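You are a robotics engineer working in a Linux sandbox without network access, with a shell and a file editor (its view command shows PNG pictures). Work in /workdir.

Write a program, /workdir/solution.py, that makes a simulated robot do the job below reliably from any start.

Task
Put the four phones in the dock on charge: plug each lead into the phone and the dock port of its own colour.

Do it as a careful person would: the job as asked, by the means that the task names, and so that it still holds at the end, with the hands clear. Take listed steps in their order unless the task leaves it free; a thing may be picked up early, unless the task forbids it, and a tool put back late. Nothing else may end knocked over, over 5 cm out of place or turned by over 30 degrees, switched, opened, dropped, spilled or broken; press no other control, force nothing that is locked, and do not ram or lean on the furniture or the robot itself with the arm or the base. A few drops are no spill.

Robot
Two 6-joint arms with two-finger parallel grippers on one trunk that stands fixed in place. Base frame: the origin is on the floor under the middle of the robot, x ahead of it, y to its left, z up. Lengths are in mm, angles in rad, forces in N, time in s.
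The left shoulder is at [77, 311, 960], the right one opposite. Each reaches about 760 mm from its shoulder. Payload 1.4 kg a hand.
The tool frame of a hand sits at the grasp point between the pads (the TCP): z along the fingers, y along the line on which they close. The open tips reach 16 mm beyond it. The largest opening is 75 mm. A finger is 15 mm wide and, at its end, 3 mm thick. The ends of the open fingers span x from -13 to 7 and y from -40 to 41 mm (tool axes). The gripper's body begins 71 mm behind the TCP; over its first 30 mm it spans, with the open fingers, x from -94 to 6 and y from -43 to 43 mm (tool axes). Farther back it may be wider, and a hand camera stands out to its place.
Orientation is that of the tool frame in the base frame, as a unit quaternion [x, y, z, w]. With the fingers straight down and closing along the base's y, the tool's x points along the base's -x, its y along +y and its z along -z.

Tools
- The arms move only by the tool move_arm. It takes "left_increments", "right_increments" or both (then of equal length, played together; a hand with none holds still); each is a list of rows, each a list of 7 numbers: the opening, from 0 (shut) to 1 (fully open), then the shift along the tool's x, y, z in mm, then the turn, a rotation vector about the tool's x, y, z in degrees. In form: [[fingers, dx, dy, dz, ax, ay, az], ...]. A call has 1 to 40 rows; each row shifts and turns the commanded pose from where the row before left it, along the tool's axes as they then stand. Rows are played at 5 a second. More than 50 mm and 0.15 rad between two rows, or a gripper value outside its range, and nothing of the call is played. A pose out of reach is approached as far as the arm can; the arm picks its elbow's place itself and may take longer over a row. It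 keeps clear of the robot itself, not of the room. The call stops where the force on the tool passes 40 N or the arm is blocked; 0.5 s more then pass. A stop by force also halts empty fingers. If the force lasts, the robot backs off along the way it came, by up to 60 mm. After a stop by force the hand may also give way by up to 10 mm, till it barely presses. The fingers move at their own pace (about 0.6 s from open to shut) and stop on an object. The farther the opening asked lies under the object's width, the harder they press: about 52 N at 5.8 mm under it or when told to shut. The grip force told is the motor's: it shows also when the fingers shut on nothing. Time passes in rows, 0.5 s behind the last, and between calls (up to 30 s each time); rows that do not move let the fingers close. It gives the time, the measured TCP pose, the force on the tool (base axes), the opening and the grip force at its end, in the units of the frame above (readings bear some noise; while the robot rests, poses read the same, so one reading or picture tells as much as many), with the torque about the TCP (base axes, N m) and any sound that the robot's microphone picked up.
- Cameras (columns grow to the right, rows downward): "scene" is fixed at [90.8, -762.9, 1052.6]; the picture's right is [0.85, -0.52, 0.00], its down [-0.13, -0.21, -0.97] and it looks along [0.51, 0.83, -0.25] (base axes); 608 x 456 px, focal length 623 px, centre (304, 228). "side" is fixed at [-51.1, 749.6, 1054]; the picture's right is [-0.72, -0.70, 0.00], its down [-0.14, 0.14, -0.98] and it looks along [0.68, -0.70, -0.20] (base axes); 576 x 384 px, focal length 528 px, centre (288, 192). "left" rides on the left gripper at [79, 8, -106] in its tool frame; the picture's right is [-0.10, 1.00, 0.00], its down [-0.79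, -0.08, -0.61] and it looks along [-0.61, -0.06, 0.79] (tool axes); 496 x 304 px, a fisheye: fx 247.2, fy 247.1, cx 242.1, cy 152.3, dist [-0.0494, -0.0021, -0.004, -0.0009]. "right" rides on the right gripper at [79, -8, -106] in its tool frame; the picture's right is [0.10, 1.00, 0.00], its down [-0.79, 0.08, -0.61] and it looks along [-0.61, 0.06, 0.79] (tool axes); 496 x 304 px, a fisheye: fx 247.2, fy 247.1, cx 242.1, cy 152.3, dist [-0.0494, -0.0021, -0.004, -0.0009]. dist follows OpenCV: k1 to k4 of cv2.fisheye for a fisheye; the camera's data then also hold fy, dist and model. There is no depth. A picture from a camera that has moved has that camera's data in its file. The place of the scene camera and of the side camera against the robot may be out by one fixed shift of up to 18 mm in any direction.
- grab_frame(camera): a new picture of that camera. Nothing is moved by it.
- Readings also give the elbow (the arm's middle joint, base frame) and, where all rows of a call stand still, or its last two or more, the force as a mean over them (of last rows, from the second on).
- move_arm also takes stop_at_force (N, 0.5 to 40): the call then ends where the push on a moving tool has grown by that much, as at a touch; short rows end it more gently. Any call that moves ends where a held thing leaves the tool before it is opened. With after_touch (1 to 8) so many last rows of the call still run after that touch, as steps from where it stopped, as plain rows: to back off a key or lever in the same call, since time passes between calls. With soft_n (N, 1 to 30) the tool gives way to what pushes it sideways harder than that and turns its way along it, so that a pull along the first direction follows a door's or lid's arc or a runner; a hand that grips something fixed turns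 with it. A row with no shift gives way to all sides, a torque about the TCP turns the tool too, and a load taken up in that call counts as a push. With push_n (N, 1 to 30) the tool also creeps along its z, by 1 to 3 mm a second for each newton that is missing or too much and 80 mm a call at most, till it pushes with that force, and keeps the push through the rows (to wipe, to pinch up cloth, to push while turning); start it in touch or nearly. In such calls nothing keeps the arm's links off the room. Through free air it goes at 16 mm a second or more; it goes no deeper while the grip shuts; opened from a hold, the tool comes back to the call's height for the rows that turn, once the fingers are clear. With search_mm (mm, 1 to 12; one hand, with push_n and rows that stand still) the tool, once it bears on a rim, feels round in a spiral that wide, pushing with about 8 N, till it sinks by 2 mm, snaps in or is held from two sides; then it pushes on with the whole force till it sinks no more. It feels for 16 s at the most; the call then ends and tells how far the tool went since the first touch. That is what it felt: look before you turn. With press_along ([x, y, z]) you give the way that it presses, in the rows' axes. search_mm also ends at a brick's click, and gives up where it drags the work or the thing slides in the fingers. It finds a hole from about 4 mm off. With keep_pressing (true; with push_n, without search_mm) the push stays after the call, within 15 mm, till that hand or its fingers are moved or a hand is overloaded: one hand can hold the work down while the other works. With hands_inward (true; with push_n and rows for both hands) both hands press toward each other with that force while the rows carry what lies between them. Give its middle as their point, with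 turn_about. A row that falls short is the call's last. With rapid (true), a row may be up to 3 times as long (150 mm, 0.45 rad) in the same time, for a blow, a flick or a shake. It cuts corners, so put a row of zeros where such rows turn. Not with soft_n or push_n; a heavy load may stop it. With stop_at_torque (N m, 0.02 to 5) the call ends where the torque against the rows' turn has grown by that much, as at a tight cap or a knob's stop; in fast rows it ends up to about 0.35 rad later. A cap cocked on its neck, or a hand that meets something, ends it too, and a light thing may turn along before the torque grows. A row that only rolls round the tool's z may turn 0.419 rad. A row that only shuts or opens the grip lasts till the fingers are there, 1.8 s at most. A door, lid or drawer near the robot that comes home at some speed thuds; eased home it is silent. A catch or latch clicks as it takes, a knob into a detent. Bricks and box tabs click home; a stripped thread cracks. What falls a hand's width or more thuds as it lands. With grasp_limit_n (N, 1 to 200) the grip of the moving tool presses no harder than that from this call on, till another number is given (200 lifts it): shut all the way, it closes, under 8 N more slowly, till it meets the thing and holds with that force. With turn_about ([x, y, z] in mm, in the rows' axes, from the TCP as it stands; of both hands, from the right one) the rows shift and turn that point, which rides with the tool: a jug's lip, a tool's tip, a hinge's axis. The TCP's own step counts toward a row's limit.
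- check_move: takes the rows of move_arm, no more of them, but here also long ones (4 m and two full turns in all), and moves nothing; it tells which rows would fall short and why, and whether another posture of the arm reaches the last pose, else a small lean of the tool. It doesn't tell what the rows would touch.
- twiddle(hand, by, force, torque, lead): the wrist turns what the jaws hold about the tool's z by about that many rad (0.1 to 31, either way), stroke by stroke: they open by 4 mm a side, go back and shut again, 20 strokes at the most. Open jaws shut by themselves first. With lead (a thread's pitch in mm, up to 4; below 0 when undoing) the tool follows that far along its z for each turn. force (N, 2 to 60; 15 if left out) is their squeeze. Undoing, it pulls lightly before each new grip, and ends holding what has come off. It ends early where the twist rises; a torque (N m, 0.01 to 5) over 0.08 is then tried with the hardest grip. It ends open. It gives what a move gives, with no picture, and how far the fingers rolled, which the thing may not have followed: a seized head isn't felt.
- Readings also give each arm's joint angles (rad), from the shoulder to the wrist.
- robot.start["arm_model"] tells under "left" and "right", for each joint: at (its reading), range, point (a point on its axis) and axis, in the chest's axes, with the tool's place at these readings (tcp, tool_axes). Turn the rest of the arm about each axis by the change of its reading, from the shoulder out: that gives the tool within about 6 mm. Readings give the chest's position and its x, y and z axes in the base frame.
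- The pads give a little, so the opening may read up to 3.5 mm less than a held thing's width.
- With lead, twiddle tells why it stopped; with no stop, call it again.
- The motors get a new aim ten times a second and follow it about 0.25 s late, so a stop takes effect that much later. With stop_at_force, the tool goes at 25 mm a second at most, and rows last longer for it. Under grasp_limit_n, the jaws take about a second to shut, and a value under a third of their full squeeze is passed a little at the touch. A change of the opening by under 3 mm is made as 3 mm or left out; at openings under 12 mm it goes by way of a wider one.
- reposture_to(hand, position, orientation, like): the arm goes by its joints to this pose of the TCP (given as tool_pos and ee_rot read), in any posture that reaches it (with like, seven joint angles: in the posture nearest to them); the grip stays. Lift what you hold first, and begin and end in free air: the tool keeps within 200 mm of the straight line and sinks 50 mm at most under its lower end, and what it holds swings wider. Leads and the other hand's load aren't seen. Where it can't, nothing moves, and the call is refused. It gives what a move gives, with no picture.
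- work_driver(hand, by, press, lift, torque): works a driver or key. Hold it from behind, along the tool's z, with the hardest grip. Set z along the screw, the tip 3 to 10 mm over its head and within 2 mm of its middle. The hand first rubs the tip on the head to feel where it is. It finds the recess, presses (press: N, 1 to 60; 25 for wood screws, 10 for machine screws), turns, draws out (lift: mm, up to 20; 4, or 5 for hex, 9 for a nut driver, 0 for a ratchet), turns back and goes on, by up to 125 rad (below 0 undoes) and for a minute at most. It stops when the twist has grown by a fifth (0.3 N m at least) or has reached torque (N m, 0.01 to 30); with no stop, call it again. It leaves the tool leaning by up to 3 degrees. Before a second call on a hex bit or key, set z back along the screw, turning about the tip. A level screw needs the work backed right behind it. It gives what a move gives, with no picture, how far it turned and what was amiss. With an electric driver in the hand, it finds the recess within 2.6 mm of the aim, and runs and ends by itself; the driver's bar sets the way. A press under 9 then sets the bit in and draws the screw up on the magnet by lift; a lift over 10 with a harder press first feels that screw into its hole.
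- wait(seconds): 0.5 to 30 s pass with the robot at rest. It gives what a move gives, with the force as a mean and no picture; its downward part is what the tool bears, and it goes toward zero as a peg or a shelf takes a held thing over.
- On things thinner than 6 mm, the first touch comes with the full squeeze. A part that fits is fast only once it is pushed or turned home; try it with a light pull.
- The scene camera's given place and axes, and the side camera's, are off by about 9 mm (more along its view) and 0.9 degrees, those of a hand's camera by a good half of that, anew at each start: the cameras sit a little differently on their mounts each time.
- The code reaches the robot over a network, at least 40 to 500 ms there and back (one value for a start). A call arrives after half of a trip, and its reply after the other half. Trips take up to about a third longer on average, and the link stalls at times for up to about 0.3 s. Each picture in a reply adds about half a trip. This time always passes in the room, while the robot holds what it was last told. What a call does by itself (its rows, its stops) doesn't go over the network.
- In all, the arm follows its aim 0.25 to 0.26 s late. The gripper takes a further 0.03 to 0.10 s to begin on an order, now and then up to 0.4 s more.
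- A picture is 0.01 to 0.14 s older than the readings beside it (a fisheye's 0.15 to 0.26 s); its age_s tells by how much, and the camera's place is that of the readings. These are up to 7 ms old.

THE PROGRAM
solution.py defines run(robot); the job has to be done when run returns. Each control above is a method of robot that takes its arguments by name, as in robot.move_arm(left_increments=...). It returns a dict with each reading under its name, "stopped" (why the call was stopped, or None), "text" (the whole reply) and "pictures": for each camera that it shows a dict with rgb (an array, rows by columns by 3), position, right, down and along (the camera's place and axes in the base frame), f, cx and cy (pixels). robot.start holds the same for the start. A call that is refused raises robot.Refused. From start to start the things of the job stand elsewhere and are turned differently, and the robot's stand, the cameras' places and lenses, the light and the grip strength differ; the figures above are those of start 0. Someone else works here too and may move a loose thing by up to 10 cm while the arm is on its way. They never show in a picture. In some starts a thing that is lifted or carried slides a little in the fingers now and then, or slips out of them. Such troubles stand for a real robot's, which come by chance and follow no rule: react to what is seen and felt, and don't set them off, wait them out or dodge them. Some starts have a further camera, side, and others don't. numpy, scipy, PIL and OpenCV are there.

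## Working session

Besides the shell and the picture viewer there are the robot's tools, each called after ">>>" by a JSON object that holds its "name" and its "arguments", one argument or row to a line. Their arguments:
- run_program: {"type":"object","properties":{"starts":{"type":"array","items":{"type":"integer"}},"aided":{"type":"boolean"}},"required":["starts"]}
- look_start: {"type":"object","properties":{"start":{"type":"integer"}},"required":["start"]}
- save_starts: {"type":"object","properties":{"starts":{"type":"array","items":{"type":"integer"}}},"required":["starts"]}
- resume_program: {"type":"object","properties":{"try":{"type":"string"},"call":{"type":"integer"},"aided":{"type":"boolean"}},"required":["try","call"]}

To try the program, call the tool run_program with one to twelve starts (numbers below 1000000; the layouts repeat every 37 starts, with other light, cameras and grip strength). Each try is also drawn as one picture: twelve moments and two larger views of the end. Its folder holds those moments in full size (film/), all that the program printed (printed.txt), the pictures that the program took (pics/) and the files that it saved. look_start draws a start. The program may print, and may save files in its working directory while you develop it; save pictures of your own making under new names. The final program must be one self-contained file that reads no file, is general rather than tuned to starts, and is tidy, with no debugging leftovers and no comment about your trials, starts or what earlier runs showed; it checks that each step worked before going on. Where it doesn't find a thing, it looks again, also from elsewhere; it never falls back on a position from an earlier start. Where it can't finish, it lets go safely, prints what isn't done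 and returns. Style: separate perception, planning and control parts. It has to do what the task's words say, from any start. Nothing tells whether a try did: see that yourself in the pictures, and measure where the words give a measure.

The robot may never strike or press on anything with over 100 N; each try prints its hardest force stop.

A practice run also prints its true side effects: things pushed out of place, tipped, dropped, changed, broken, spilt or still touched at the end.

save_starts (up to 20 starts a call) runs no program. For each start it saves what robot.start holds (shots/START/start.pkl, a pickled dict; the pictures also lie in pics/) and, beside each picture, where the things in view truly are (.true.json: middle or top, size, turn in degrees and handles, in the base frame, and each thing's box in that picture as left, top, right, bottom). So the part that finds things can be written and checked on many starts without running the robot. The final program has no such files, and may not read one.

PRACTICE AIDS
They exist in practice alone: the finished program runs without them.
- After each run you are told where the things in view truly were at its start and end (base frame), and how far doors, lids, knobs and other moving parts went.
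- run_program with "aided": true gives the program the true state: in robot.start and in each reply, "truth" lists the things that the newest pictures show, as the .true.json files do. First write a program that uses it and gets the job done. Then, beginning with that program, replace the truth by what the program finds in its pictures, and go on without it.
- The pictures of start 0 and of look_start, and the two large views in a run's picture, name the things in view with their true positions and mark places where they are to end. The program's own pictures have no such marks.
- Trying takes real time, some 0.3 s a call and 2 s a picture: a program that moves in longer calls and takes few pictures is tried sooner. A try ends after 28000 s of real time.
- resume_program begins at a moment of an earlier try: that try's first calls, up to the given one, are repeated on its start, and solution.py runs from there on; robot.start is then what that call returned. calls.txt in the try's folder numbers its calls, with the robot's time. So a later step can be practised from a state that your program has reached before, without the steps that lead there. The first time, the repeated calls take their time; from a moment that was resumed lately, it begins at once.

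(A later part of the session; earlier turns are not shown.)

```bash
cd /workdir; cat src/b_perception.py
```

```text
# ======================================================================================
# Perception
# ======================================================================================

# Spans of (log(R/G), log(B/G)) from glare to shade: the four colours, then grey, wood and other things around.
HUE_SPANS = np.array([[[0.17, -0.92], [0.2, -2.1]], [[0.22, 0.5], [0.55, 0.95]], [[-0.58, -0.36], [-1.2, -0.58]],
                      [[0.48, -0.52], [0.72, -1.25]], [[0, 0], [0.17, -0.56]], [[-0.15, -0.5], [0, -0.6]],
                      [[-0.55, 0.08], [-0.4, 0.6]], [[0.55, 0], [1.5, 0]]], np.float32)
HUES = HUE_SPANS.mean(axis=1)
DARK = -1

# Points on the edges of a model, with the way out of its paint, the way along the edge and the
# index of the paint's colour (or DARK).
Outline = namedtuple("Outline", "points outward along paint")
Fit = namedtuple("Fit", "values pose information inliers share snugness")


def join(outlines):
    return Outline(*(np.concatenate(parts) for parts in zip(*outlines)))


def select(outline, keep):
    return Outline(*(part[keep] for part in outline))


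def edge(start, end, places, outward, paint):
    start, end = np.asarray(start, float), np.asarray(end, float)
    count = len(places)
    return Outline(start + np.outer(places, end - start), np.tile(outward, (count, 1)).astype(float),
                   np.tile(unit(end - start), (count, 1)), np.full(count, paint))


def rectangle(middle, half_u, half_v, counts, paint, hole=False):
    """The outline of a painted rectangle, or of a rectangular hole in paint."""
    sides = []
    for across, along, count in ((half_v, half_u, counts[0]), (half_u, half_v, counts[1])):
        places = np.linspace(0.14, 0.86, count) if count > 1 else [0.5]
        for side in (across, -across):
            sides.append(edge(middle + side - along, middle + side + along, places,
                              unit(-side if hole else side), paint))
    return join(sides)


def dock_outline(paints, eye, plug_boxes):
    """The coloured squares on the dock's front, the ports and the screens, as far as seen from eye."""
    front, top = [], []
    for slot, paint in enumerate(paints):
        port, phone_port = port_pose(slot, WIDE)[:3, 3], port_pose(slot, SLIM)[:3, 3]
        front += [rectangle(port - 0.8 * Z_AXIS, 15 * Y_AXIS, 14.65 * Z_AXIS, (8, 8), paint),
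                  rectangle(port, 7.05 * Y_AXIS, 3.25 * Z_AXIS, (5, 1), paint, hole=True),
                  rectangle(phone_port, 5.5 * Y_AXIS, 2.2 * Z_AXIS, (4, 2), paint, hole=True)]
        screen = np.array([69.8, phone_port[1], DOCK_TOP])
        top.append(rectangle(screen, 63.7 * X_AXIS, 30.5 * Y_AXIS, (14, 6), paint, hole=True))
    outline = join([select(face, unit(eye - face.points) @ normal > 0.14)
                    for face, normal in ((join(front), -X_AXIS), (join(top), Z_AXIS))])
    return select(outline, in_sight(outline.points, eye, plug_boxes))


def fingertip_outline(opening):
    """The fingertips as the hand's own camera sees them, in the hand frame."""
    parts = []
    for side in (1, -1):
        corners = np.array([[0, 5.6, -16], [0, 2.75, 0], [0, 0, 0], [-11, 0, -0.2], [-23, 0, -13.6]])
        corners[:, 1] = side * (corners[:, 1] + opening / 2)
        places = (np.linspace(0.05, 0.88, 8), (0.35, 0.5, 0.65), np.linspace(0.25, 0.9, 4), np.linspace(0.15, 0.95, 6))
        outwards = (side * Y_AXIS, Z_AXIS, -side * Y_AXIS, -side * Y_AXIS)
        parts += [edge(a, b, p, o, DARK) for a, b, p, o in zip(corners, corners[1:], places, outwards)]
    return join(parts)


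def plug_outline(shape, paint, eye):
    """The silhouette of a plug's body from eye, less what its cord hides.

    The plug frame has its origin where the metal tip leaves the body, and x along the tip.
    """
    half = np.array([shape.length, shape.width, shape.height]) / 2 - PLUG_ROUNDING
    middle = np.array([-shape.length / 2, 0, 0])
    parts = []
    for axis, count in enumerate((7, 9, 4)):
        along = np.eye(3)[axis]
        for signs in itertools.product((1, -1), repeat=2):
            corner = np.insert(np.array(signs, float), axis, 0.0)
            centre = middle + corner * half
            normal = unit(np.cross(along, eye - centre))
            normal *= np.sign(normal @ corner)
            if np.all(normal * corner >= 0):
                rim, reach = centre + PLUG_ROUNDING * normal, along * (half[axis] - 0.8)
                parts.append(edge(rim - reach, rim + reach, np.linspace(0, 1, count), normal, paint))
    outline = join(parts)
    cord = np.outer(-shape.length - np.arange(0, 22, 2.0), X_AXIS) - eye
    sights = unit(outline.points - eye)
    misses = np.linalg.norm(np.cross(sights[:, None], cord[None]), axis=2)
    return select(outline, (misses > np.interp(np.arange(11), (0, 5), (4.2, 3.3))).all(axis=1))


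class Picture:
    """A picture of a hand camera, with its lens and a map of how like each colour it is."""

    def __init__(self, data):
        self.rgb = data["rgb"].astype(np.float32)
        self.focal = np.array([data["f"], data.get("fy", data["f"])])
        self.centre = np.array([data["cx"], data["cy"]])
        self.lens = np.r_[np.array(data["dist"])[::-1], 1.0]
        self.read_pose = frame(rotation_of([data["right"], data["down"], data["along"]]), data["position"])
        smooth = cv2.GaussianBlur(self.rgb, (0, 0), 0.7) + 3
        self.hue = np.log(smooth[..., [0, 2]] / smooth[..., 1:2])
        offset, span = self.hue[:, :, None] - HUE_SPANS[:, 0], HUE_SPANS[:, 1] - HUE_SPANS[:, 0]
        offset -= np.clip((offset * span).sum(axis=-1) / (span ** 2).sum(axis=-1), 0, 1)[..., None] * span
        distance = (offset ** 2).sum(axis=-1) / (2 * 0.14 ** 2)
        weight = np.exp(distance.min(axis=-1, keepdims=True) - distance)
        self.brightness = smooth.max(axis=-1)
        lit = (cv2.GaussianBlur(self.brightness, (0, 0), 1.5) > 12).astype(np.float32)
        self.visible = cv2.erode(lit, np.ones((7, 7), np.uint8), borderValue=0)
        self.likeness = (weight / weight.sum(axis=-1, keepdims=True))[..., :4] * lit[..., None]

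    def project(self, points):
        radius = np.hypot(points[..., 0], points[..., 1]) + 1e-9
        angle = np.arctan2(radius, points[..., 2])
        bent = np.where(angle < 1.45, angle * np.polyval(self.lens, angle ** 2), 9.0)
        return points[..., :2] * (bent / radius)[..., None] * self.focal + self.centre

    @staticmethod
    def sample(image, pixels):
        flat = pixels.reshape(-1, 2).astype(np.float32)
        grid = np.vstack([flat, np.zeros((-len(flat) % 512, 2), np.float32)]).reshape(-1, 512, 2)
        values = cv2.remap(image, grid, None, cv2.INTER_LINEAR).reshape(-1, *image.shape[2:])
        return values[:len(flat)].reshape(pixels.shape[:-1] + image.shape[2:])

    def hide(self, points):
        """Take what a body with these corners covers out of the visible part."""
        hull = cv2.convexHull(np.rint(self.project(points)).astype(np.int32))
        cv2.fillConvexPoly(self.visible, hull, 0.0)
        cv2.polylines(self.visible, [hull], True, 0.0, 3)

    def hide_fingers(self, hand_in_camera, opening):
        for side in (1, -1):
            rings = [[[x, side * (opening / 2 + y), z] for x, y in ((0, 0), (0, thick), (far, 0), (far / 2, thick))]
                     for z, far, thick in FINGER_SECTIONS]
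            for low, high in zip(rings, rings[1:]):
                self.hide(carry(hand_in_camera, low + high))


def find_edges(picture, pose, outline, reach, masked, on_bench):
    """Search across each point of an outline for its edge, up to reach pixels either way.

    Returns the places found, the directions of search and which of them can be trusted.
    """
    pixels = picture.project(carry(pose, outline.points))
    along = unit(picture.project(carry(pose, outline.points + outline.along)) - pixels)
    across = np.c_[along[:, 1], -along[:, 0]]
    scale = ((picture.project(carry(pose, outline.points + outline.outward)) - pixels) * across).sum(axis=1)
    across *= np.sign(scale)[:, None]
    steps = np.arange(-reach - 3, reach + 3.01, 0.5)
    line = pixels[:, None] + steps[:, None] * across[:, None]
    rgb = sum(picture.sample(picture.rgb, line + 0.8 * k * along[:, None]) for k in (-1, 0, 1)) / 3
    change = 2 * gaussian_filter1d(rgb, 1.2, axis=1, order=1)
    contrast = np.linalg.norm(change - 0.6 * change.mean(axis=2, keepdims=True), axis=2)
    inner, outer = slice(2, -10), slice(10, -2)
    if DARK in outline.paint:
        light = rgb.max(axis=2)
        fitting = 1.0 * (light[:, outer] > 1.4 * light[:, inner]) * (light[:, inner] < 110)
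    else:
        likeness = np.take_along_axis(picture.sample(picture.likeness, line), outline.paint[:, None, None], 2)[..., 0]
        colour = np.linalg.norm(rgb - rgb.mean(axis=2, keepdims=True), axis=2) * likeness
        fitting = np.where((likeness[:, inner] > 0.3) & (colour[:, outer] < 0.6 * colour[:, inner]), 1.0, 0.25 * (reach <= 2))
        if on_bench:
            hue = picture.sample(picture.hue, line)
            gain = ((hue[:, inner] - hue[:, outer]) * unit(HUES[outline.paint, None] - hue[:, outer])).sum(axis=2)
            plain = picture.sample(picture.likeness, line)[:, outer].sum(axis=2) < 0.3
            fitting = np.maximum(fitting, plain * np.clip((gain - 0.06) / 0.25, 0, 1))
    fitting *= (contrast[:, 6:-6] >= contrast[:, 5:-7]) & (contrast[:, 6:-6] > contrast[:, 7:-5])
    score = fitting * contrast[:, 6:-6] * np.exp(-0.5 * (steps[6:-6] / (0.8 * reach)) ** 2)
    rows, best = np.arange(len(pixels)), score.argmax(axis=1) + 6
    before, peak, after = contrast[rows, best - 1], contrast[rows, best], contrast[rows, best + 1]
    offset = steps[best] + 0.25 * np.clip((before - after) / np.minimum(before - 2 * peak + after, -1e-6), -2, 2)
    seen = np.abs(scale) > 0.25
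    if masked:
        seen &= picture.sample(picture.visible, pixels) > 0.99
    return pixels + offset[:, None] * across, across, seen & (score.max(axis=1) > 1.2), seen


def fit_outline(picture, outline, place, spread, start=None, reaches=(3, 2, 1.5), masked=True):
    """Fit a model's edges to a picture.

    place(values) is the model's pose in the camera, and the values are expected to be zero
    within spread. outline is an Outline, or a function of the camera's place in the model.
    """
    spread = np.asarray(spread, float)
    values = np.zeros(len(spread)) if start is None else np.array(start, float)
    for reach in reaches:
        pose = place(values)
        edges = outline(invert(pose)[:3, 3]) if callable(outline) else outline
        found, across, good, seen = find_edges(picture, pose, edges, reach, masked, callable(outline))
        points, found, across = edges.points[good], found[good], across[good]
        noise = max(0.4, reach / 4)

        def misfit(trial):
            return ((picture.project(carry(place(trial), points)) - found) * across).sum(axis=1) / noise

        for _ in range(4):
            error = misfit(values)
            slopes = np.stack([(misfit(values + 0.01 * step) - error) / 0.01 for step in np.eye(len(values))], axis=1)
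            weighted = slopes.T / (1 + error ** 2)
            information = weighted @ slopes / 2
            values -= np.linalg.solve(information + np.diag(spread ** -2), weighted @ error / 2 + values / spread ** 2)
    errors, count = np.abs(misfit(values)) * noise, max(1, seen.sum())
    inliers = int((errors < 0.7).sum())
    return Fit(values, place(values), information, inliers, inliers / count, np.exp(-2 * errors ** 2).sum() / count)


def find_camera_mount(pictures, given_mount):
    """Where the camera truly sits on the hand, from pictures of the wide open fingers."""
    outline = fingertip_outline(FULL_OPENING)
    lateral = np.arange(-15, 15.1, 1.5)
    shifts = np.array(list(itertools.product(lateral, lateral, np.arange(-27, 27.1, 3))))
    to_camera = invert(given_mount)
    rim = carry(to_camera, outline.points)[None] - shifts[:, None]
    outward = 1.3 * outline.outward @ to_camera[:3, :3].T
    lens = pictures[0]
    inside, outside = lens.project(rim - outward), lens.project(rim + outward)
    score = 0
    for picture in pictures:
        light = np.log(picture.brightness + 10)
        score = score + np.clip(picture.sample(light, outside) - picture.sample(light, inside), -0.3, 0.7).sum(axis=1)
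    start = np.r_[shifts[score.argmax()], 0, 0, 0]
    fits = [fit_outline(picture, outline, lambda v: invert(given_mount @ twist(v)), [8, 8, 15, 0.4, 0.4, 0.4],
                        start, masked=False) for picture in pictures]
    best = max(fit.share for fit in fits)
    good = [fit.values for fit in fits if fit.share > 0.8 * best]
    return given_mount @ twist(np.median(good, axis=0)) if best > 0.8 else None


def dock_marks():
    """Points that show the colour of a slot (positive weight) or must not: x, y, z, slot, weight."""
    marks = []
    for slot, (port_y, phone_y) in enumerate(zip(DOCK_PORTS_Y, PHONE_PORTS_Y)):
        marks += [(0, port_y + y, DOCK_PORT_Z + z, slot, 1.0) for y in (-10, 10) for z in (-9, 8)]
        marks += [(0, port_y + y, DOCK_PORT_Z + z, slot, -0.7) for y, z in ((-24, 0), (24, 0), (0, -23))]
        marks += [(0, phone_y + y, PHONE_PORT_Z + 1, slot, 1.0) for y in (-26, -14, 14, 26)]
        marks += [(x, phone_y + y, DOCK_TOP - 1, slot, 0.7) for x in (20, 55, 90, 125) for y in (-33.5, 33.5)]
        marks += [(x, phone_y + y, DOCK_TOP, slot, -0.7) for x in (22, 110) for y in (-16, 16)]
    return np.array(marks, float)


def score_dock_poses(picture, poses, blur):
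    """For each pose of the dock in the camera, how well each slot shows each colour."""
    marks = dock_marks()
    points = np.einsum("kij,nj->kni", poses[:, :3, :3], marks[:, :3]) + poses[:, None, :3, 3]
    shown = picture.sample(cv2.GaussianBlur(picture.likeness, (0, 0), blur), picture.project(points))
    return (shown * marks[:, 4, None].astype(np.float32)).reshape(len(poses), 4, -1, 4).sum(axis=2)


def search_dock(picture, camera):
    """Search the bench for the dock. Returns its pose in camera's frame of reference and the
    colours of its slots from left to right, or None."""
    orders = np.array(list(itertools.permutations(range(4))))
    to_camera = invert(camera)
    best, spans = np.array([470.0, 0.0, BENCH_HEIGHT, 0.0]), ((220, 7), (330, 7), (0, 1), (24, 6))
    for blur in (3.0, 1.5, 0.8):
        grid = best + np.array(list(itertools.product(*(np.arange(-s, s + 0.1, step) for s, step in spans))))
        turns = Rotation.from_rotvec(np.outer(grid[:, 3], Z_AXIS), degrees=True).as_matrix()
        poses = np.tile(np.eye(4), (len(grid), 1, 1))
        poses[:, :3, :3], poses[:, :3, 3] = turns, grid[:, :3]
        shown = np.concatenate([score_dock_poses(picture, to_camera @ part, blur)
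                                for part in np.array_split(poses, 1 + len(poses) // 4000)])
        totals = shown[:, np.arange(4), orders].sum(axis=2)
        index, order = np.unravel_index(totals.argmax(), totals.shape)
        best, spans = grid[index], ((18, 3), (18, 3), (18, 6), (6, 1.5))
    if totals.max() < 14 or np.sort(shown[index, np.arange(4), orders[order]])[1] < 1.5:
        return None
    return level(*best), tuple(orders[order])


def fit_dock(picture, hand, mount, doubt, paints, plug_boxes):
    """Fit the dock's edges; the values are the correction of the expected hand pose, whose
    covariance is doubt."""
    outline = dock_outline(paints, (hand @ mount)[:3, 3], plug_boxes)
    if len(outline.points) < 30:
        return None
    spread = 2 * np.sqrt(np.diag(doubt)) + 0.3

    def place(values):
        return invert(hand @ twist(values) @ mount)

    fit = fit_outline(picture, outline, place, spread)
    start, scatter = np.zeros(6), np.linalg.cholesky(doubt + 1e-4 * np.eye(6))
    if fit.share < 0.75:
        random = np.random.default_rng(0)
        for size, blur in ((1.3, 3.0), (0.5, 1.5), (0.2, 0.8)):
            trials = start + size * random.normal(size=(1500, 6)) @ scatter.T
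            shown = score_dock_poses(picture, np.array([place(trial) for trial in trials]), blur)
            start = trials[shown[:, np.arange(4), paints].sum(axis=1).argmax()]
        fit = max(fit, fit_outline(picture, outline, place, spread, start, (5, 3, 2, 1.5)), key=lambda f: f.inliers)
    return fit if fit.share > 0.58 and fit.inliers > 35 else None


def fit_plug(picture, camera, shape, paint, pose, spread, reaches=(3, 2, 1.5), with_front=True):
    """Fit a plug's silhouette near an expected pose. Returns the fit and the pose found."""
    centre = frame(origin=(-shape.length / 2, 0, 0))

    def outline(eye):
        edges = plug_outline(shape, paint, eye)
        return select(edges, with_front | (edges.points[:, 0] < -3))

    fit = fit_outline(picture, outline, lambda v: invert(camera) @ pose @ centre @ twist(v) @ invert(centre),
                      spread, reaches=reaches)
    return fit, camera @ fit.pose


class BenchMap:
    """A picture's colours laid out on the bench at the height of a lying plug, 1 mm a cell.

    What the fingers or the given boxes hide is left out.
    """

    def __init__(self, picture, camera, boxes, middle, radius):
        self.corner = np.asarray(middle[:2], float) - radius
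        x, y = np.meshgrid(*(self.corner[:, None] + np.arange(2 * radius + 1)))
        cells, eye = np.dstack([x, y, np.full_like(x, 4.5)]), camera[:3, 3]
        pixels = picture.project(carry(invert(camera), cells))
        seen = (picture.sample(picture.visible, pixels) > 0.99) & (np.hypot(x - eye[0], y - eye[1]) < 2.2 * eye[2])
        self.seen = (seen & in_sight(cells, eye, boxes)).astype(np.float32)
        self.likeness = picture.sample(picture.likeness, pixels) * self.seen[..., None]

    def at(self, points):
        return Picture.sample(self.likeness, np.asarray(points)[..., :2] - self.corner)

    def share_seen(self, points):
        return Picture.sample(self.seen, np.asarray(points)[..., :2] - self.corner).mean()

    def is_bare(self, paint, place):
        """Whether the bench shows about a place, but no plug of this colour."""
        disc = [place[:2] + (x, y) for x in range(-12, 13, 2) for y in range(-12, 13, 2) if np.hypot(x, y) <= 12]
        seen = self.share_seen(disc)
        return seen > 0.5 and self.at(disc)[:, paint].mean() < 0.25 * seen

    def plug_candidates(self, paint, count):
        """The most plug-like places of a colour: the body's middle and its yaw."""
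        x, y = np.meshgrid(*[np.arange(-24, 25.0)] * 2)
        yaws = np.arange(-180, 180, 7.5)
        image = np.ascontiguousarray(self.likeness[..., paint])
        scores = []
        for yaw in np.radians(yaws):
            along, across = x * np.cos(yaw) + y * np.sin(yaw), y * np.cos(yaw) - x * np.sin(yaw)
            body = (np.abs(along) < 11) & (np.abs(across) < 5.5)
            neck = (np.abs(along + 18) < 4) & (np.abs(across) < 2)
            shoulders = (np.abs(along + 19) < 3) & (np.abs(np.abs(across) - 6) < 1.5)
            ahead = (np.abs(along - 19.5) < 2.5) & (np.abs(across) < 7)
            sides = []
            for side in (1, -1):
                flank = (np.abs(along) < 12) & (np.abs(across - 11.5 * side) < 2)
                parts = (1, body), (0.4, neck), (-0.3, shoulders), (-0.7, flank), (-0.5, ahead)
                kernel = sum(weight * part / part.sum() for weight, part in parts).astype(np.float32)
                sides.append(cv2.filter2D(image, -1, kernel, borderType=cv2.BORDER_CONSTANT))
            # The lead's other plug may lie against one side.
            scores.append(0.7 * np.maximum(*sides) + 0.3 * np.minimum(*sides))
        score = np.max(scores, axis=0)
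        peaks = np.argwhere((score == maximum_filter(score, 15)) & (score > 0.55))
        peaks = sorted(peaks, key=lambda peak: -score[tuple(peak)])[:count]
        return [(self.corner + (column, row), yaws[np.argmax([s[row, column] for s in scores])]) for row, column in peaks]

    def follow_cord(self, paint, plug, shape):
        """Poses along the cord from a plug's rear, 5 mm apart, each with x towards the plug."""
        bends = np.array([0, -5, 5, -10, 10, -18, 18, -28, 28])
        point, yaw, sites = carry(plug, [-shape.length - 8, 0, 0])[:2], heading(plug), []
        for _ in range(36):
            ways = -np.c_[np.cos(np.radians(yaw + bends)), np.sin(np.radians(yaw + bends))]
            shown = np.sqrt(self.at(point + ways[:, None] * np.arange(3, 16, 2)[:, None])[..., paint]).mean(axis=1)
            best = np.argmax(shown - 0.002 * np.abs(bends))
            point, yaw = point + 5 * ways[best], yaw + bends[best]
            sites.append(level(*point, 0, yaw))
        return sites

    def cord_near(self, paint, site):
        """The pose of the cord next to an expected one, or None."""
        trials = [site @ level(0, y, 0, yaw) for y in np.arange(-16, 16.1, 1) for yaw in np.arange(-30, 31, 5)]
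        strips = np.array([[[x, y, 0] for x in range(-12, 13, 2)] for y in (0, -1, 1, -6, 6)])
        scores = [self.at(carry(trial, strips))[..., paint].mean(axis=1) @ (0.4, 0.3, 0.3, -0.5, -0.5) for trial in trials]
        return trials[np.argmax(scores)] if max(scores) > 0.25 else None


# A plug seen lying on the bench: how well it fitted, from how far, and the map that it was found on.
Lying = namedtuple("Lying", "shape paint pose quality distance bench")


def middle_of(plug):
    return carry(plug.pose, -plug.shape.length / 2 * X_AXIS)


def coincide(plug, other):
    """Whether two sightings are of the same body."""
    return np.linalg.norm((middle_of(plug) - middle_of(other))[:2]) < 12


def best_reading(sightings, worth):
    """The sightings, one of each shape at the most, that are worth most together."""
    pairs = [pair for pair in itertools.combinations(sightings, 2) if pair[0].shape is not pair[1].shape and not coincide(*pair)]
    return list(max([(), *zip(sightings), *pairs], key=lambda plugs: sum(map(worth, plugs))))


def find_plugs(picture, camera, bench, paint, shapes):
    """The plugs of one lead that a picture shows lying on the bench."""
    found = []
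    for place, yaw in bench.plug_candidates(paint, 4):
        for shape in shapes:
            pose = level(*place, shape.height / 2, yaw) @ level(shape.length / 2, 0, 0)
            fit, pose = fit_plug(picture, camera, shape, paint, pose, [8, 8, 1.5, 2, 2, 15], (5, 3, 2, 1.5))
            rim = carry(pose, [[x, y, 0] for x in (-shape.length - 3, 2) for y in (-3, 3)])
            neck = bench.at(carry(pose, [[-shape.length - 4, 0, 0]]))[0, paint]
            tip = picture.sample(picture.likeness, picture.project(carry(fit.pose, [[3.5, 0, shape.height / 2]])))[0, paint]
            if fit.share > 0.5 and fit.inliers >= 10 and bench.share_seen(rim) > 0.7 and neck > 0.3:
                quality = fit.snugness - abs(fit.values[2]) / 20 - 0.4 * tip
                found.append(Lying(shape, paint, pose, quality, apart(camera, pose), bench))
    return best_reading(found, lambda plug: plug.quality - 0.37)


def merge_sightings(old, new, bench):
    """Of two sightings of one body the newer is kept, unless it is from much farther away. An
    old one is also dropped where a new map shows the bench bare."""
    old = [plug for plug in old if not bench.is_bare(plug.paint, middle_of(plug))
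           and not any(coincide(plug, other) and other.distance < plug.distance + 40 for other in new)]
    return old + [plug for plug in new if not any(coincide(plug, other) for other in old)]


def refine_plug(picture, camera, shape, paint, pose):
    """The pose of a plug that lies at a known height near an expected one, or None."""
    fits = [fit_plug(picture, camera, shape, paint, pose @ level(x, y, 0), [4, 4, 0.3, 1, 1, 4], (5, 3, 2, 1.5))
            for x, y in ((0, 0), (-7, 0), (7, 0), (0, 5), (0, -5), (-7, 5), (-7, -5))]
    fit, pose = max(fits, key=lambda entry: entry[0].inliers)
    return pose if fit.share > 0.45 and fit.inliers >= 10 else None


def paint_shown(picture, camera, shape, paint, pose):
    """How much of its colour shows on the rear half of a plug that is expected to have this pose."""
    rear = [[x - shape.length, y, shape.height / 2] for x in (1.5, 5, 9) for y in (-3.5, 0, 3.5)]
    return picture.sample(picture.likeness, picture.project(carry(invert(camera) @ pose, rear)))[:, paint].mean()


def find_held_plug(picture, mount, shape, paint, held):
    """The pose of a plug between the pads (in the hand frame), or None if it does not show.

    It was taken as held, but may have slid or tipped since. That shows in three edges: its tint
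    begins at the bottom of its rear and ends at the front of its top, and the light changes
    between these two faces.
    """
    eye = carry(invert(held), mount[:3, 3])
    pivot = frame(origin=(13 - shape.length, 0, 0))
    across = unit(np.cross(Y_AXIS, eye - pivot[:3, 3]))
    offsets = np.arange(-9, 9.01, 0.1)
    tint, top = picture.hue @ unit(HUES[paint]).astype(np.float32), shape.height / 2 - 0.3
    corners = np.array([[0.3 - shape.length, 0, -top], [0.3 - shape.length, 0, top], [-1.4, 0, top]])

    def step_in(image, corner, shares):
        line = corner + np.outer(shares, shape.width * Y_AXIS)
        pixels = picture.project(carry(invert(mount) @ held, line + offsets[:, None, None] * across))
        return 10 * gaussian_filter1d(picture.sample(image, pixels).mean(axis=1), 4, order=1)

    flanks, middle = np.array([-0.38, -0.32, -0.26, 0.26, 0.32, 0.38]), np.linspace(-0.33, 0.33, 9)
    steps = (np.minimum(step_in(tint, corners[0], flanks), 0.3),
             np.minimum(np.abs(step_in(np.log(picture.brightness + 5), corners[1], flanks)), 0.25),
             -2 * step_in(tint, corners[2], middle))
    best = (0, None, None)
    for pitch in np.arange(-30, 30.1, 0.5):
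        tipped = pivot @ twist([0, 0, 0, 0, pitch, 0]) @ invert(pivot)
        bottom, rear, front = (np.interp(offsets + moved, offsets, step) for moved, step in zip((carry(tipped, corners) - corners) @ across, steps))
        likely = 0.3 * np.exp(-(pitch / 5) ** 2 - (offsets / 1.5) ** 2) - (pitch / 50) ** 2
        score = (bottom + rear + front + likely) * (front > 0.2)
        if score.max() > best[0]:
            best = score.max(), pitch, offsets[score.argmax()] + (carry(tipped, corners[2]) - corners[2]) @ across
    if best[1] is None:
        return None
    tipped = pivot @ twist([0, 0, 0, 0, best[1] * np.clip(abs(best[1]) / 3 - 1, 0, 1), 0]) @ invert(pivot)
    return held @ shifted(tipped, (best[2] - (carry(tipped, corners[2]) - corners[2]) @ across) * across)


def find_seated_plug(picture, camera, shape, paint, port):
    """How far a plug stands out of its port, or None if it does not show there.

    Its front is left out of the fit, since the port around it has the same colour. Its cord may turn it a little.
    """
    fits = [fit_plug(picture, camera, shape, paint, port @ level(-out, 0, 0, yaw), [4, 0.4, 0.3, 0.4, 1, 0.7], with_front=False)
            for yaw in (0, 3, -3, 6, -6) for out in (0, shape.tip / 2, shape.tip)]
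    fit, pose = max(fits, key=lambda entry: entry[0].inliers)
    if fit.share < 0.45 or fit.inliers < 9 or paint_shown(picture, camera, shape, paint, pose) < 0.5:
        return None
    return port[0, 3] - pose[0, 3]
```

```bash
cd /workdir/dev; cat harness.py; cat x18.py; cat x16.py; cat res.sh; cat sum.sh; cat stub_main.py; ls; cat lay4.py
```

```text
"""dev only: wraps the robot and the program's steps to log them"""
import sys,pickle,time,traceback,functools
sys.path.insert(0,'/workdir/dev')
import core
from core import *
np.set_printoptions(precision=1,suppress=True,linewidth=220)
OUT=[None]; SPY=[None]; KEEP=[True]
def P(*a):
    if OUT[0] is None: OUT[0]=open('out.txt','w')
    print(*a,file=OUT[0],flush=True)
class Spy:
    def __init__(s,robot):
        s.robot=robot; s.start=robot.start; s.Refused=robot.Refused; s.n=0; s.T={}; s.last=robot.start; s.upd(robot.start); s.t0=time.time(); s.pics=0; SPY[0]=s
    def upd(s,r):
        for t in r.get('truth',[]): s.T[t['name']]=t
    def __getattr__(s,name):
        f=getattr(s.robot,name)
        def g(**k):
            r=f(**k); s.n+=1; s.upd(r)
            if 'left_tool_pos' in r: s.last=r
            if r.get('stopped') or 'out of reach' in r['text'] and name=='move_arm': P('   !!',s.n,r.get('stopped'),[l for l in r['text'].split('\n') if 'reach' in l])
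            if name=='check_move' and 'fall short' in r['text']: P('      check',s.n,r['text'][:160].replace('\n',' '))
            if True:
                for l in r['text'].split('\n'):
                    if 'sound' in l or 'heard' in l: P('      ',s.n,l[:120])
            return r
        return g
    def show(s,name):
        t=s.T.get(name); d=s.T.get('charging dock')
        if not t or not d: return None
        D=level(*d['centre'][:2],720,d['yaw']+90)@level(-72,0,0)
        return carry(invert(D),t['centre']).round(0),round((t.get('yaw',0)-d['yaw']+180)%360-180),t.get('tilt')
def dump(name,obj):
    pickle.dump(obj,open(name+'.pkl','wb'))
def keep(arm,picture,tag,**more):
    dump('%03d_%s'%(arm.robot.n,tag),dict(data=picture.data,hand=arm.hand,mount=arm.mount,width=arm.width,read=arm.read,angles=arm.angles,truth=dict(arm.robot.T),dock=arm.calibration.dock,paints=arm.dock.paints,occupied=[(s,h.name) for s,h in arm.dock.occupied],load=arm.load,doubt=arm.calibration.doubt(arm.angles),**more))
_init=Picture.__init__
def init(self,data): _init(self,data); self.data=data
Picture.__init__=init
def pose6(T): return np.r_[T[:3,3],Rotation.from_matrix(T[:3,:3]).as_euler('ZYX',degrees=True)]
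def hand6(H): return np.r_[H[:3,3],Rotation.from_matrix(H[:3,:3]@np.diag([-1,1,-1])).as_euler('ZYX',degrees=True)]
def freeze(name,job,**more):
    arms=[job.left,job.right]; r=arms[0].robot
    for a in arms: a.robot=None
    tried,job.tried=job.tried,[]
    dump(name,dict(job=job,n=r.n,**more))
    job.tried=tried
    for a in arms: a.robot=r
    P('frozen',name,'at call',r.n)
def thaw(path,spy):
    d=pickle.load(open(path,'rb')); j=d['job']
    for a in (j.left,j.right): a.robot=spy; a.adrift=getattr(a,'adrift',False); a.posture=spy.start[a.side+'_joint angles']
    j.plugged,j.dock.occupied,j.dock.latched=({(s,WIDE if sh==WIDE else SLIM) for s,sh in S} for S in (j.plugged,j.dock.occupied,j.dock.latched))
    if not hasattr(j,'takers'): j.takers={(s,h):j.own_arm(s) for s in range(4) for h in (WIDE,SLIM)}
    j.takers={(s,WIDE if h==WIDE else SLIM):a for (s,h),a in j.takers.items()}
    j.tried=[]; j.combs=0; j.dock.popped=False
    spy.n=d['n']; return d
def wrap(owner,name,after=None,before=None):
    if not hasattr(owner,name): return
    f=getattr(owner,name)
    @functools.wraps(f)
    def g(*a,**k):
        if before: before(*a,**k)
        try: r=f(*a,**k)
        except Trouble as e:
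            if not getattr(e,'told',0): P(SPY[0].n,'TROUBLE in',name,e); e.told=1
            raise
        if after: after(r,*a,**k)
        return r
    setattr(owner,name,g)
N=lambda:SPY[0].n
def lead_truth(paint): return {sh.name:SPY[0].show(f'{sh.name} {COLOURS[paint]} plug') for sh in (WIDE,SLIM)}
CTX={}
def instrument():
    look=Arm.look
    def look2(a,*x,**k):
        H=a.hand; p=look(a,*x,**k); CTX['jump']=untwist(invert(H)@a.hand)
        if KEEP[0]: keep(a,p,a.side,sighted=a.sighting is not None)
        CTX['sight']=a.sighting and (a.sighting.inliers,round(float(a.sighting.share),2))
        if np.abs(CTX['jump']).max()>4 or a.sighting is None: P('     look',N(),a.side,hand6(a.hand).round(0),CTX['jump'],CTX['sight'])
        return p
    Arm.look=look2
    fp=core.fit_plug
    def fp2(*a,**k):
        r=fp(*a,**k); CTX.setdefault('fits',[]).append(r); return r
    core.fit_plug=fp2
    def clear(*a,**k): CTX['fits']=[]
    def shares(): s=[round(float(f.share),2) for f,_ in CTX['fits']]; return s if len(s)<5 else (s[0],max(s))
    wrap(core,'locate_dock',lambda r,a:P(N(),'located',a.side,a.calibration.state[:10],untwist(invert(a.given_mount)@a.mount)[:3]))
    wrap(core,'find_plugs',lambda r,p,c,b,paint,sh:P('  ',N(),'plugs',COLOURS[paint],[(l.shape.name,pose6(l.pose)[:4].round(0),round(float(l.quality),2),round(l.distance)) for l in r]))
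    def told(r,nm,pl,f):
        if r is None or r.way: P('  ',N(),'plan',nm,pl.shape.name,'fussy' if f else '',*([None] if r is None else [hand6(r.hand).round(0),r.opening,hand6(r.way[-1]).round(0)]))
        else: P('  ',N(),'grip',hand6(r.hand).round(0),r.opening)
    wrap(core,'plan_grip',lambda r,a,pl,o,f:told(r,'grip',pl,f))
    wrap(core,'plan_shift',lambda r,a,t,pl,o,f:told(r,'shift',pl,f))
    wrap(core,'plan_draw',lambda r,a,t,pl,o,f,k:told(r,k,pl,f))
    wrap(core,'plan_comb',lambda r,a,s,h:P('  ',N(),'plan comb',r and [hand6(w).round(0) for w in r]))
    wrap(core,'rake',lambda r,a,w:P(N(),'raked',hand6(a.hand),a.force))
    def tk(r,j):
        t=''.join(a.side[0] for a in j.takers.values())
        if t!=CTX.get('tk'): P(N(),'takers',t)
        CTX['tk']=t
    wrap(Job,'share_out_ports',tk)
    wrap(core,'plan_room',lambda r,*a:P(N(),'room',r))
    wrap(core,'push_dock',lambda r,a,*d:P(N(),'pushed dock',*([SPY[0].T['charging dock']['centre']] if SPY[0].T else [])))
    wrap(core,'touch_bench',lambda r,a,h:P('  ',N(),'touch',hand6(a.hand),'aim',hand6(h)[:2],a.force))
    wrap(core,'pick_up',lambda r,a,g:P(N(),'picked',g.plug.shape.name,'w',a.width,untwist(invert(flat(g.plug.pose,g.plug.shape.height/2))@g.hand@r)[[0,2,4]],shares()),clear)
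    def tipinfo(a,shape,held,aim): return pose6(invert(aim)@a.hand@held@level(shape.tip,0,0))
    def tr(a,shape,aim):
        slot=int(np.argmin([abs(port_pose(k,shape)[1,3]-aim[1,3]) for k in range(4)]))
        return [SPY[0].show(f'{shape.name} {COLOURS[a.dock.paints[slot]]} plug')] if SPY[0].T else []
    wrap(core,'find_held_plug',lambda r,p,m,shape,paint,held:P('  ',N(),'in hand',None if r is None else untwist(invert(held)@r)[[0,2,4]],*([SPY[0].show(f'{shape.name} {COLOURS[paint]} plug')] if SPY[0].T else [])))
    wrap(core,'plan_carry',lambda r,a,shape,held,*x:P('  ',N(),'carry',[pose6(h@held)[:3].round(0) for h in r]))
    wrap(core,'hold_dock',lambda r,a,y:P(N(),'hold',hand6(a.hand),a.force))
    wrap(core,'line_up',lambda r,a,shape,held,aim:P('  ',N(),'lined up',tipinfo(a,shape,held,aim),CTX['sight'],a.force,*tr(a,shape,aim)))
    def prepush(a,shape,held,aim,pu): CTX['push']=(shape,held,aim)
    def pushed(r,a,shape,held,aim,pu): CTX['push']=None; P('  ',N(),'pushed',r,a.force,*tr(a,shape,aim))
    wrap(core,'push_in',pushed,prepush)
    def looked(r,a,*x,**k):
        if CTX.get('push'):
            shape,held,aim=CTX['push']; P('      ',N(),'tip',tipinfo(a,shape,held,aim),'F',a.force,*tr(a,shape,aim))
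    wrap(Arm,'look',looked)
    for n in ('insert','examine_plug','grasp_in_port','check_hold','sight_dock','close_on'): wrap(core,n)
    wrap(core,'put_down',lambda r,a,way:P(N(),'put down',hand6(way[-1])))
    wrap(core,'pinch_cord',lambda r,a,g:P(N(),'pinched',a.width))
    def settled(r,a,*x,**k):
        if CTX.get('push'):
            shape,held,aim=CTX['push']; P('      ',N(),'tip~',tipinfo(a,shape,held,aim)[:3],'F',a.force)
    wrap(Arm,'settle',settled)
    wrap(core,'find_seated_plug',lambda r,p,c,shape,paint,port:P(N(),'seated',shape.name,COLOURS[paint],r and round(r,1),shares(),*([lead_truth(paint)] if SPY[0].T else [])),clear)
    wrap(Job,'approach_lead'); wrap(Job,'recover',None,lambda j:(P('-- recover'),CTX.update(push=None)))
    wrap(Job,'connect',None,lambda j,slot,*a,**k:j.loose(slot) and (P('== connect',slot,'t',round(time.time()-SPY[0].t0)),freeze('job%03d'%N(),j)))
    wrap(Job,'advance',None,lambda j,*a,**k:freeze('job%03d'%N(),j))
    wrap(Job,'finish',lambda r,j:P('FINISHED',len(j.plugged),'calls',N(),'clock',SPY[0].last['clock']))
from harness import *
def st(robot):
    robot.grab_frame(camera='side' if 'side' in robot.start['pictures'] else 'scene'); robot.grab_frame(camera='scene'); T=robot.T
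    return [T[k]['centre'] for k in ('orange phone','yellow phone','green lead') if k in T]
def view(job,arm,slot):
    arm.fly_near(hand_pose((100,arm.sign*290,120),0,5)); job.look_for_lead(arm,slot,[])
def go(job,robot,arm,y=173.5,tilt=10,distance=28):
    s=arm.sign; way=-s*Y_AXIS
    hand=hand_pose((141.5,s*y,51),-s*90,tilt)
    def log(*t): P(robot.n,*t,hand6(arm.hand),arm.force,arm.width,st(robot))
    arm.fly(shifted(hand,(0,-s*25,30)),75); arm.look(); P(CTX['sight'],CTX['jump'])
    above=shifted(hand,10*Z_AXIS)
    arm.opening=18; arm.move(above); arm.settle(above,tolerance=(.6,.6,1)); arm.look(); P(CTX['sight'],CTX['jump']); arm.settle(above,tolerance=(.6,.6,1))
    arm.brace(); log('above')
    for z,f in ((56,0),(52,0),(51,3),(51,6)):
        arm.press(at_height(hand,z),-f*Z_AXIS); log(z,f)
    arm.look(); arm.set_opening(0); log('shut')
    arm.photograph()
    hand=arm.hand
    for f in (0,6,10,13,16,19,22):
        arm.press(at_height(hand,arm.hand[2,3]+1),f*Z_AXIS); log('up',f)
        if arm.hand[2,3]-hand[2,3]>5+0.3*f: break
    z=arm.hand[2,3]; gone=0; g=4
    for _ in range(14):
        arm.press(shifted(at_height(hand,z),(gone+3)*way),f*Z_AXIS+g*way); log('side',g)
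        step=(arm.hand-hand)[:3,3]@way-gone; gone+=step; g+=2*(step<2)
        if gone-.3*g>distance or arm.width<1 or g>20: break
    arm.ease_off((gone-.3*g)*way); log('down')
    arm.set_opening(18); arm.move(shifted(arm.hand,30*Z_AXIS)); view(job,arm,2); log('end')
from harness import *
def state(robot,paint):
    robot.grab_frame(camera='scene')
    T=robot.T
    return {k.split()[0]:(v['centre'],v.get('yaw')) for k,v in T.items() if k in('charging dock','orange phone','yellow phone') or k in (f'wide {COLOURS[paint]} plug',f'slim {COLOURS[paint]} plug') or k==f'{COLOURS[paint]} lead'}
def view(job,arm,slot):
    arm.fly_near(hand_pose((100,arm.sign*290,120),0,5)); job.look_for_lead(arm,slot,[])
def go(job,robot,slot,x,distance,up):
    arm=job.own_arm(slot); side=arm.sign; way=-side*Y_AXIS
    view(job,arm,slot); P(state(robot,slot))
    touching=hand_at(level(x,side*(DOCK_HALF_WIDTH+3),26),10,-side*25)
    P('clear',clearance(carry(touching,hand_hull(0)),DOCK_BOXES),carry(touching,[0,0,-50]))
    before=shifted(touching,-8*way)
    P(arm.can_reach(*route(arm.hand,before)))
    arm.fly(at_height(before,75),0); arm.look()
    arm.move(before,speed=60); arm.settle(before); arm.brace()
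    force,aim,pushed=6*way,3.0,0.0
    while pushed<distance and force@way<32:
        arm.press(shifted(touching,aim*way),force+up*(force@way)*Z_AXIS)
        pushed=max(0,(arm.hand[:3,3]-touching[:3,3])@way-3)
        step=np.clip(pushed+3-aim,0,3); aim+=step
        P(robot.n,hand6(arm.hand),force,arm.force,state(robot,slot))
        force=force+2.0*(step<1.5)*way
    arm.ease_off((pushed-4)*way)
    view(job,arm,slot); P(state(robot,slot))
def brief(robot,paint):
    s=state(robot,paint); return [s[k][0] for k in ('orange','yellow',COLOURS[paint],'wide') if k in s]
def lift(job,robot,slot,x,distance):
    arm=job.own_arm(slot); other=arm.partner
    pose={}
    for a in (other,arm):
        side=a.sign; way=-side*Y_AXIS
        pose[a]=touching=hand_at(level(x,side*(DOCK_HALF_WIDTH+3),22),10,-side*50)
        before=shifted(touching,-8*way)
        P(a.can_reach(*route(a.hand,before)))
        a.fly(at_height(before,75),0); a.look()
        a.move(before,speed=60); a.settle(before); a.brace()
    def pr(a,f,up=0,dy=0,dz=0): a.press(shifted(pose[a],(0,dy,dz)),-a.sign*f*Y_AXIS+up*Z_AXIS)
    def log(*t): P(robot.n,*t,hand6(arm.hand)[:3],arm.force,hand6(other.hand)[:3],other.force,brief(robot,slot))
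    for f in (6,12,17):
        pr(other,f); pr(arm,f); log(f)
    for up in (3,6,8,10,12,14,16):
        pr(arm,17,up,0,3); log('up',up)
        if arm.hand[2,3]>36: break
    for d in np.arange(5,distance+1,5):
        pr(other,13,0,-arm.sign*d); pr(arm,19,up,-arm.sign*d,5); log('d',d)
    for f in (12,):
        pr(other,f,0,-arm.sign*d); pr(arm,f,0,-arm.sign*d)
    for a in (arm,other): a.ease_off((0,-arm.sign*d+4*a.sign,0))
    park(other)
    view(job,arm,slot); P(state(robot,slot))
def low(job,robot):
    arm=job.right
    for p,yaw,tilt in (((110,-205,22),75,50),((130,-200,16),60,50),((40,-205,20),70,50)):
        h=hand_pose(p,yaw,tilt); ok=arm.can_reach(*route(arm.hand,h)); P(ok)
        if ok: arm.fly(h,75); arm.look(); P(robot.n,arm.camera[:3,3]); arm.move(shifted(h,(0,-10,60)))
def lift2(job,robot,slot,x,distance,F=18,UP=(3,6,9,12,14,16,18)):
    arm=job.own_arm(slot); other=arm.partner
    pose,point={},{}
    for a,opening,roll in ((other,0,30),(arm,75,40)):
        side=a.sign; way=-side*Y_AXIS
        point[a]=np.array([0,side*opening/2,0.])
        pose[a]=touching=hand_at(level(x,side*(DOCK_HALF_WIDTH+(0 if opening else 3)),22),18,-side*roll)@frame(origin=-point[a])
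        before=shifted(touching,-8*way)
        P(a.can_reach(*route(a.hand,before)),clearance(carry(before,hand_hull(opening)),DOCK_BOXES))
        a.fly(shifted(before,(0,0,45)),opening); a.look()
        a.move(before,speed=60); a.settle(before); a.brace()
    def pr(a,f,up=0,dy=0,dz=0): a.press(shifted(pose[a],(0,dy,dz)),-a.sign*f*Y_AXIS+up*Z_AXIS,point[a])
    def log(*t): P(robot.n,*t,carry(arm.hand,point[arm]),arm.force,hand6(other.hand)[:3],other.force,brief(robot,slot))
    for f in (6,12,F):
        pr(other,f); pr(arm,f); log(f)
    z0=carry(arm.hand,point[arm])[2]
    for up in UP:
        pr(arm,F,up,0,0); log('up',up)
        if carry(arm.hand,point[arm])[2]>z0+12: break
    for d in np.arange(5,distance+1,5):
        pr(other,F-6,0,-arm.sign*d); pr(arm,F+3,up,-arm.sign*d,0); log('d',d)
    for f in (12,):
        pr(arm,f,0,-arm.sign*d); pr(other,f,0,-arm.sign*d)
    for a in (arm,other): a.ease_off((0,-arm.sign*d+4*a.sign,0))
    park(other)
    view(job,arm,slot); P(state(robot,slot))
#!/bin/bash
# res.sh RUN CALL "python statement on job": write a solution.py that goes on from a frozen job
cat > /workdir/solution.py <<X
import sys; sys.path.insert(0,'/workdir/dev')
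from harness import *
def run(robot):
    robot=Spy(robot); instrument()
    job=thaw('/workdir/runs/$1/job%03d.pkl'%$2,robot)['job']
    try:
        $3
    except Exception: P(traceback.format_exc())
    P('time',time.time()-robot.t0)
X
#!/bin/bash
# sum.sh PREFIX: one line a run
for d in /workdir/runs/$1*; do f=$d/out.txt; [ -f $f ] || continue
echo "$(basename $d) $(grep FINISHED $f | cut -c1-60) picks $(grep -c '^[0-9]* picked' $f) shifts $(grep -c 'put down' $f) pushF $(grep -c 'pushed False' $f) $(grep -c Traceback $f | sed 's/^0$//')"
grep "TROUBLE" $f | sed 's/TROUBLE in //' | cut -c1-90 | head -${N:-8} | sed 's/^/      /'; done
import sys; sys.path.insert(0,'/workdir/dev')
from harness import *
def run(robot):
    robot=Spy(robot); instrument()
    try: core.run(robot)
    except Exception: P(traceback.format_exc())
    P('time',time.time()-robot.t0)
__pycache__
build.sh
core.py
core_old.py
crop.py
dbg.py
docks.pkl
e1.py
e2.py
e3.py
e4.py
e5.py
ed.py
edge.py
ev.pkl
ev.py
evshow.py
exp1.py
exp_push.py
fit.py
full.sh
h1.py
harness.py
hues.pkl
hues.py
kin.py
lay.py
lay2.py
lay3.py
lay4.py
log.sh
mkset.py
mont.py
off.py
old_core.py
old_perception1.py
p1.py
p2.py
pin.py
probe2.py
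pushstat.py
q1.py
q2.py
r1.py
r2.py
r3.py
r4.py
r5.py
r6.py
r7.py
r8.py
r9.py
rail.py
rail2.py
rail3.py
raw.py
res.sh
s.sh
set.pkl
sheet.py
shots.py
stub_main.py
stub_ready.py
sum.sh
summ.py
t1.py
t10.py
t11.py
t12.py
t13.py
t14.py
t15.py
t16.py
t17.py
t18.py
t19.py
t2.py
t3.py
t4.py
t5.py
t6.py
t7.py
t8.py
t9.py
top.py
truths.pkl
u1.py
u10.py
u11.py
u2.pkl
u2.py
u3.py
u4.py
u5.py
u6.py
u7.py
u8.py
u9.py
vis.py
w1.py
w2.py
w3.py
w4.py
w6.py
w7.py
w8.py
w9.py
x1.py
x15.py
x16.py
x17.py
x18.py
x19.py
x2.py
x3.py
x4.py
xlib.py
exec(open('lay2.py').read().split('for k in sorted')[0])
COL={'yellow':(0,200,230),'purple':(200,60,150),'green':(60,170,40),'orange':(20,110,240)}
ims=[]
for k in sorted(T):
    for i,o,s in(('purple','yellow',1),('green','orange',-1)):
        a,b=lead(k,i),lead(k,o)
        if a is None or b is None: continue
        d=lambda p,q:np.linalg.norm(p[:,None]-q[None],axis=2).min()
        if min(d(a[0],b[1]),d(a[0],b[0]),d(a[1],b[0]),d(a[1],b[1]))>22: continue
        im=np.full((260,230,3),255,np.uint8); px=lambda p:(int((s*p[1]-140)*.7),int((260-p[0])*.58))
        px=lambda p:(int((s*p[1]-130)*.62),int((280-p[0])*.62))
        cv2.rectangle(im,px((0,0)),px((144,s*185)),(150,150,150),-1)
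        for c,l in((i,a),(o,b)):
            for p in l[0]: cv2.circle(im,px(p),1,COL[c],-1)
            for p in l[1]: cv2.circle(im,px(p),2,COL[c],-1)
        cv2.putText(im,f'{k}',(190,20),0,.6,(0,0,0),2); cv2.rectangle(im,(0,0),(229,259),(0,0,0),1); ims.append(im)
cv2.imwrite('/workdir/v/a.png',grid(ims,7)); print(len(ims))
```

```bash
cd /workdir/dev; cat lay2.py; python lay4.py; cat x19.py
```

```text
from dbg import *
T=pickle.load(open('truths.pkl','rb')); D=pickle.load(open('docks.pkl','rb'))
def lead(k,c):
    d=D[k]; ps=[T[k].get(f'{n} {c} plug') for n in('wide','slim')]
    if None in ps: return None
    m=carry(invert(d),np.mean([p['centre'] for p in ps],axis=0)); yaw=ps[0]['yaw']+90-heading(d)
    F=level(m[0],m[1],0,yaw)
    U=[(x,s*21,0) for s in(1,-1) for x in range(-12,-120,-4)]+[(-120-21*np.cos(a),21*np.sin(a),0) for a in np.linspace(-1.57,1.57,15)]
    P=[(x,s*21+y,0) for s in(1,-1) for x in range(-12,22,4) for y in(-7,7)]
    return carry(F,U),carry(F,P),m,yaw
for k in sorted(T):
    for i,o in(('purple','yellow'),('green','orange')):
        a,b=lead(k,i),lead(k,o)
        if a is None or b is None: print(k,i,'?'); continue
        d=lambda p,q:np.linalg.norm(p[:,None]-q[None],axis=2).min()
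        r=d(a[0],b[1]),d(a[0],b[0]),d(a[1],b[0]),d(a[1],b[1])
        if min(r)<30: print(k,i,'innerU-outerP %.0f  U-U %.0f innerP-outerU %.0f P-P %.0f'%r,a[2][:2].round(),round(a[3]),b[2][:2].round(),round(b[3]))
26
from harness import *
def felt(a):
    r=a.robot.last; J=a.chain.forward(a.angles)[1]
    return -J.T@np.r_[a.force,1000*np.array(r[a.side+'_ft_torque'])+np.cross(a.read[:3,:3]@-TIP_CORNER,a.force)]/1000
def go(job):
    for a,pts in ((job.left,[(-15,164,75),(-30,0,75),(20,250,75)]),(job.right,[(-45,-164,70),(0,-250,75)])):
        for p in pts:
            a.fly(hand_pose(p,0,30),0); base=a.chain.inverse(a.command,a.angles)[0]
            P(a.side,p,a.angles)
            res=[]
            for s in (1,-1,1,-1):
                for k in (0.5,1):
                    d=s*k*np.array([.03,.03,.03,.08,.08,.08])
                    a.play([a.chain.forward(base+d)[0]])
                res.append(np.r_[felt(a),Chain.STIFFNESS*(base+d-a.angles)/1000])
            res=np.array(res)
            with np.printoptions(precision=2):
                P('  half',(res[0]+res[2]-res[1]-res[3])/4,'\n  mean',res.mean(0))
        park(a)
```

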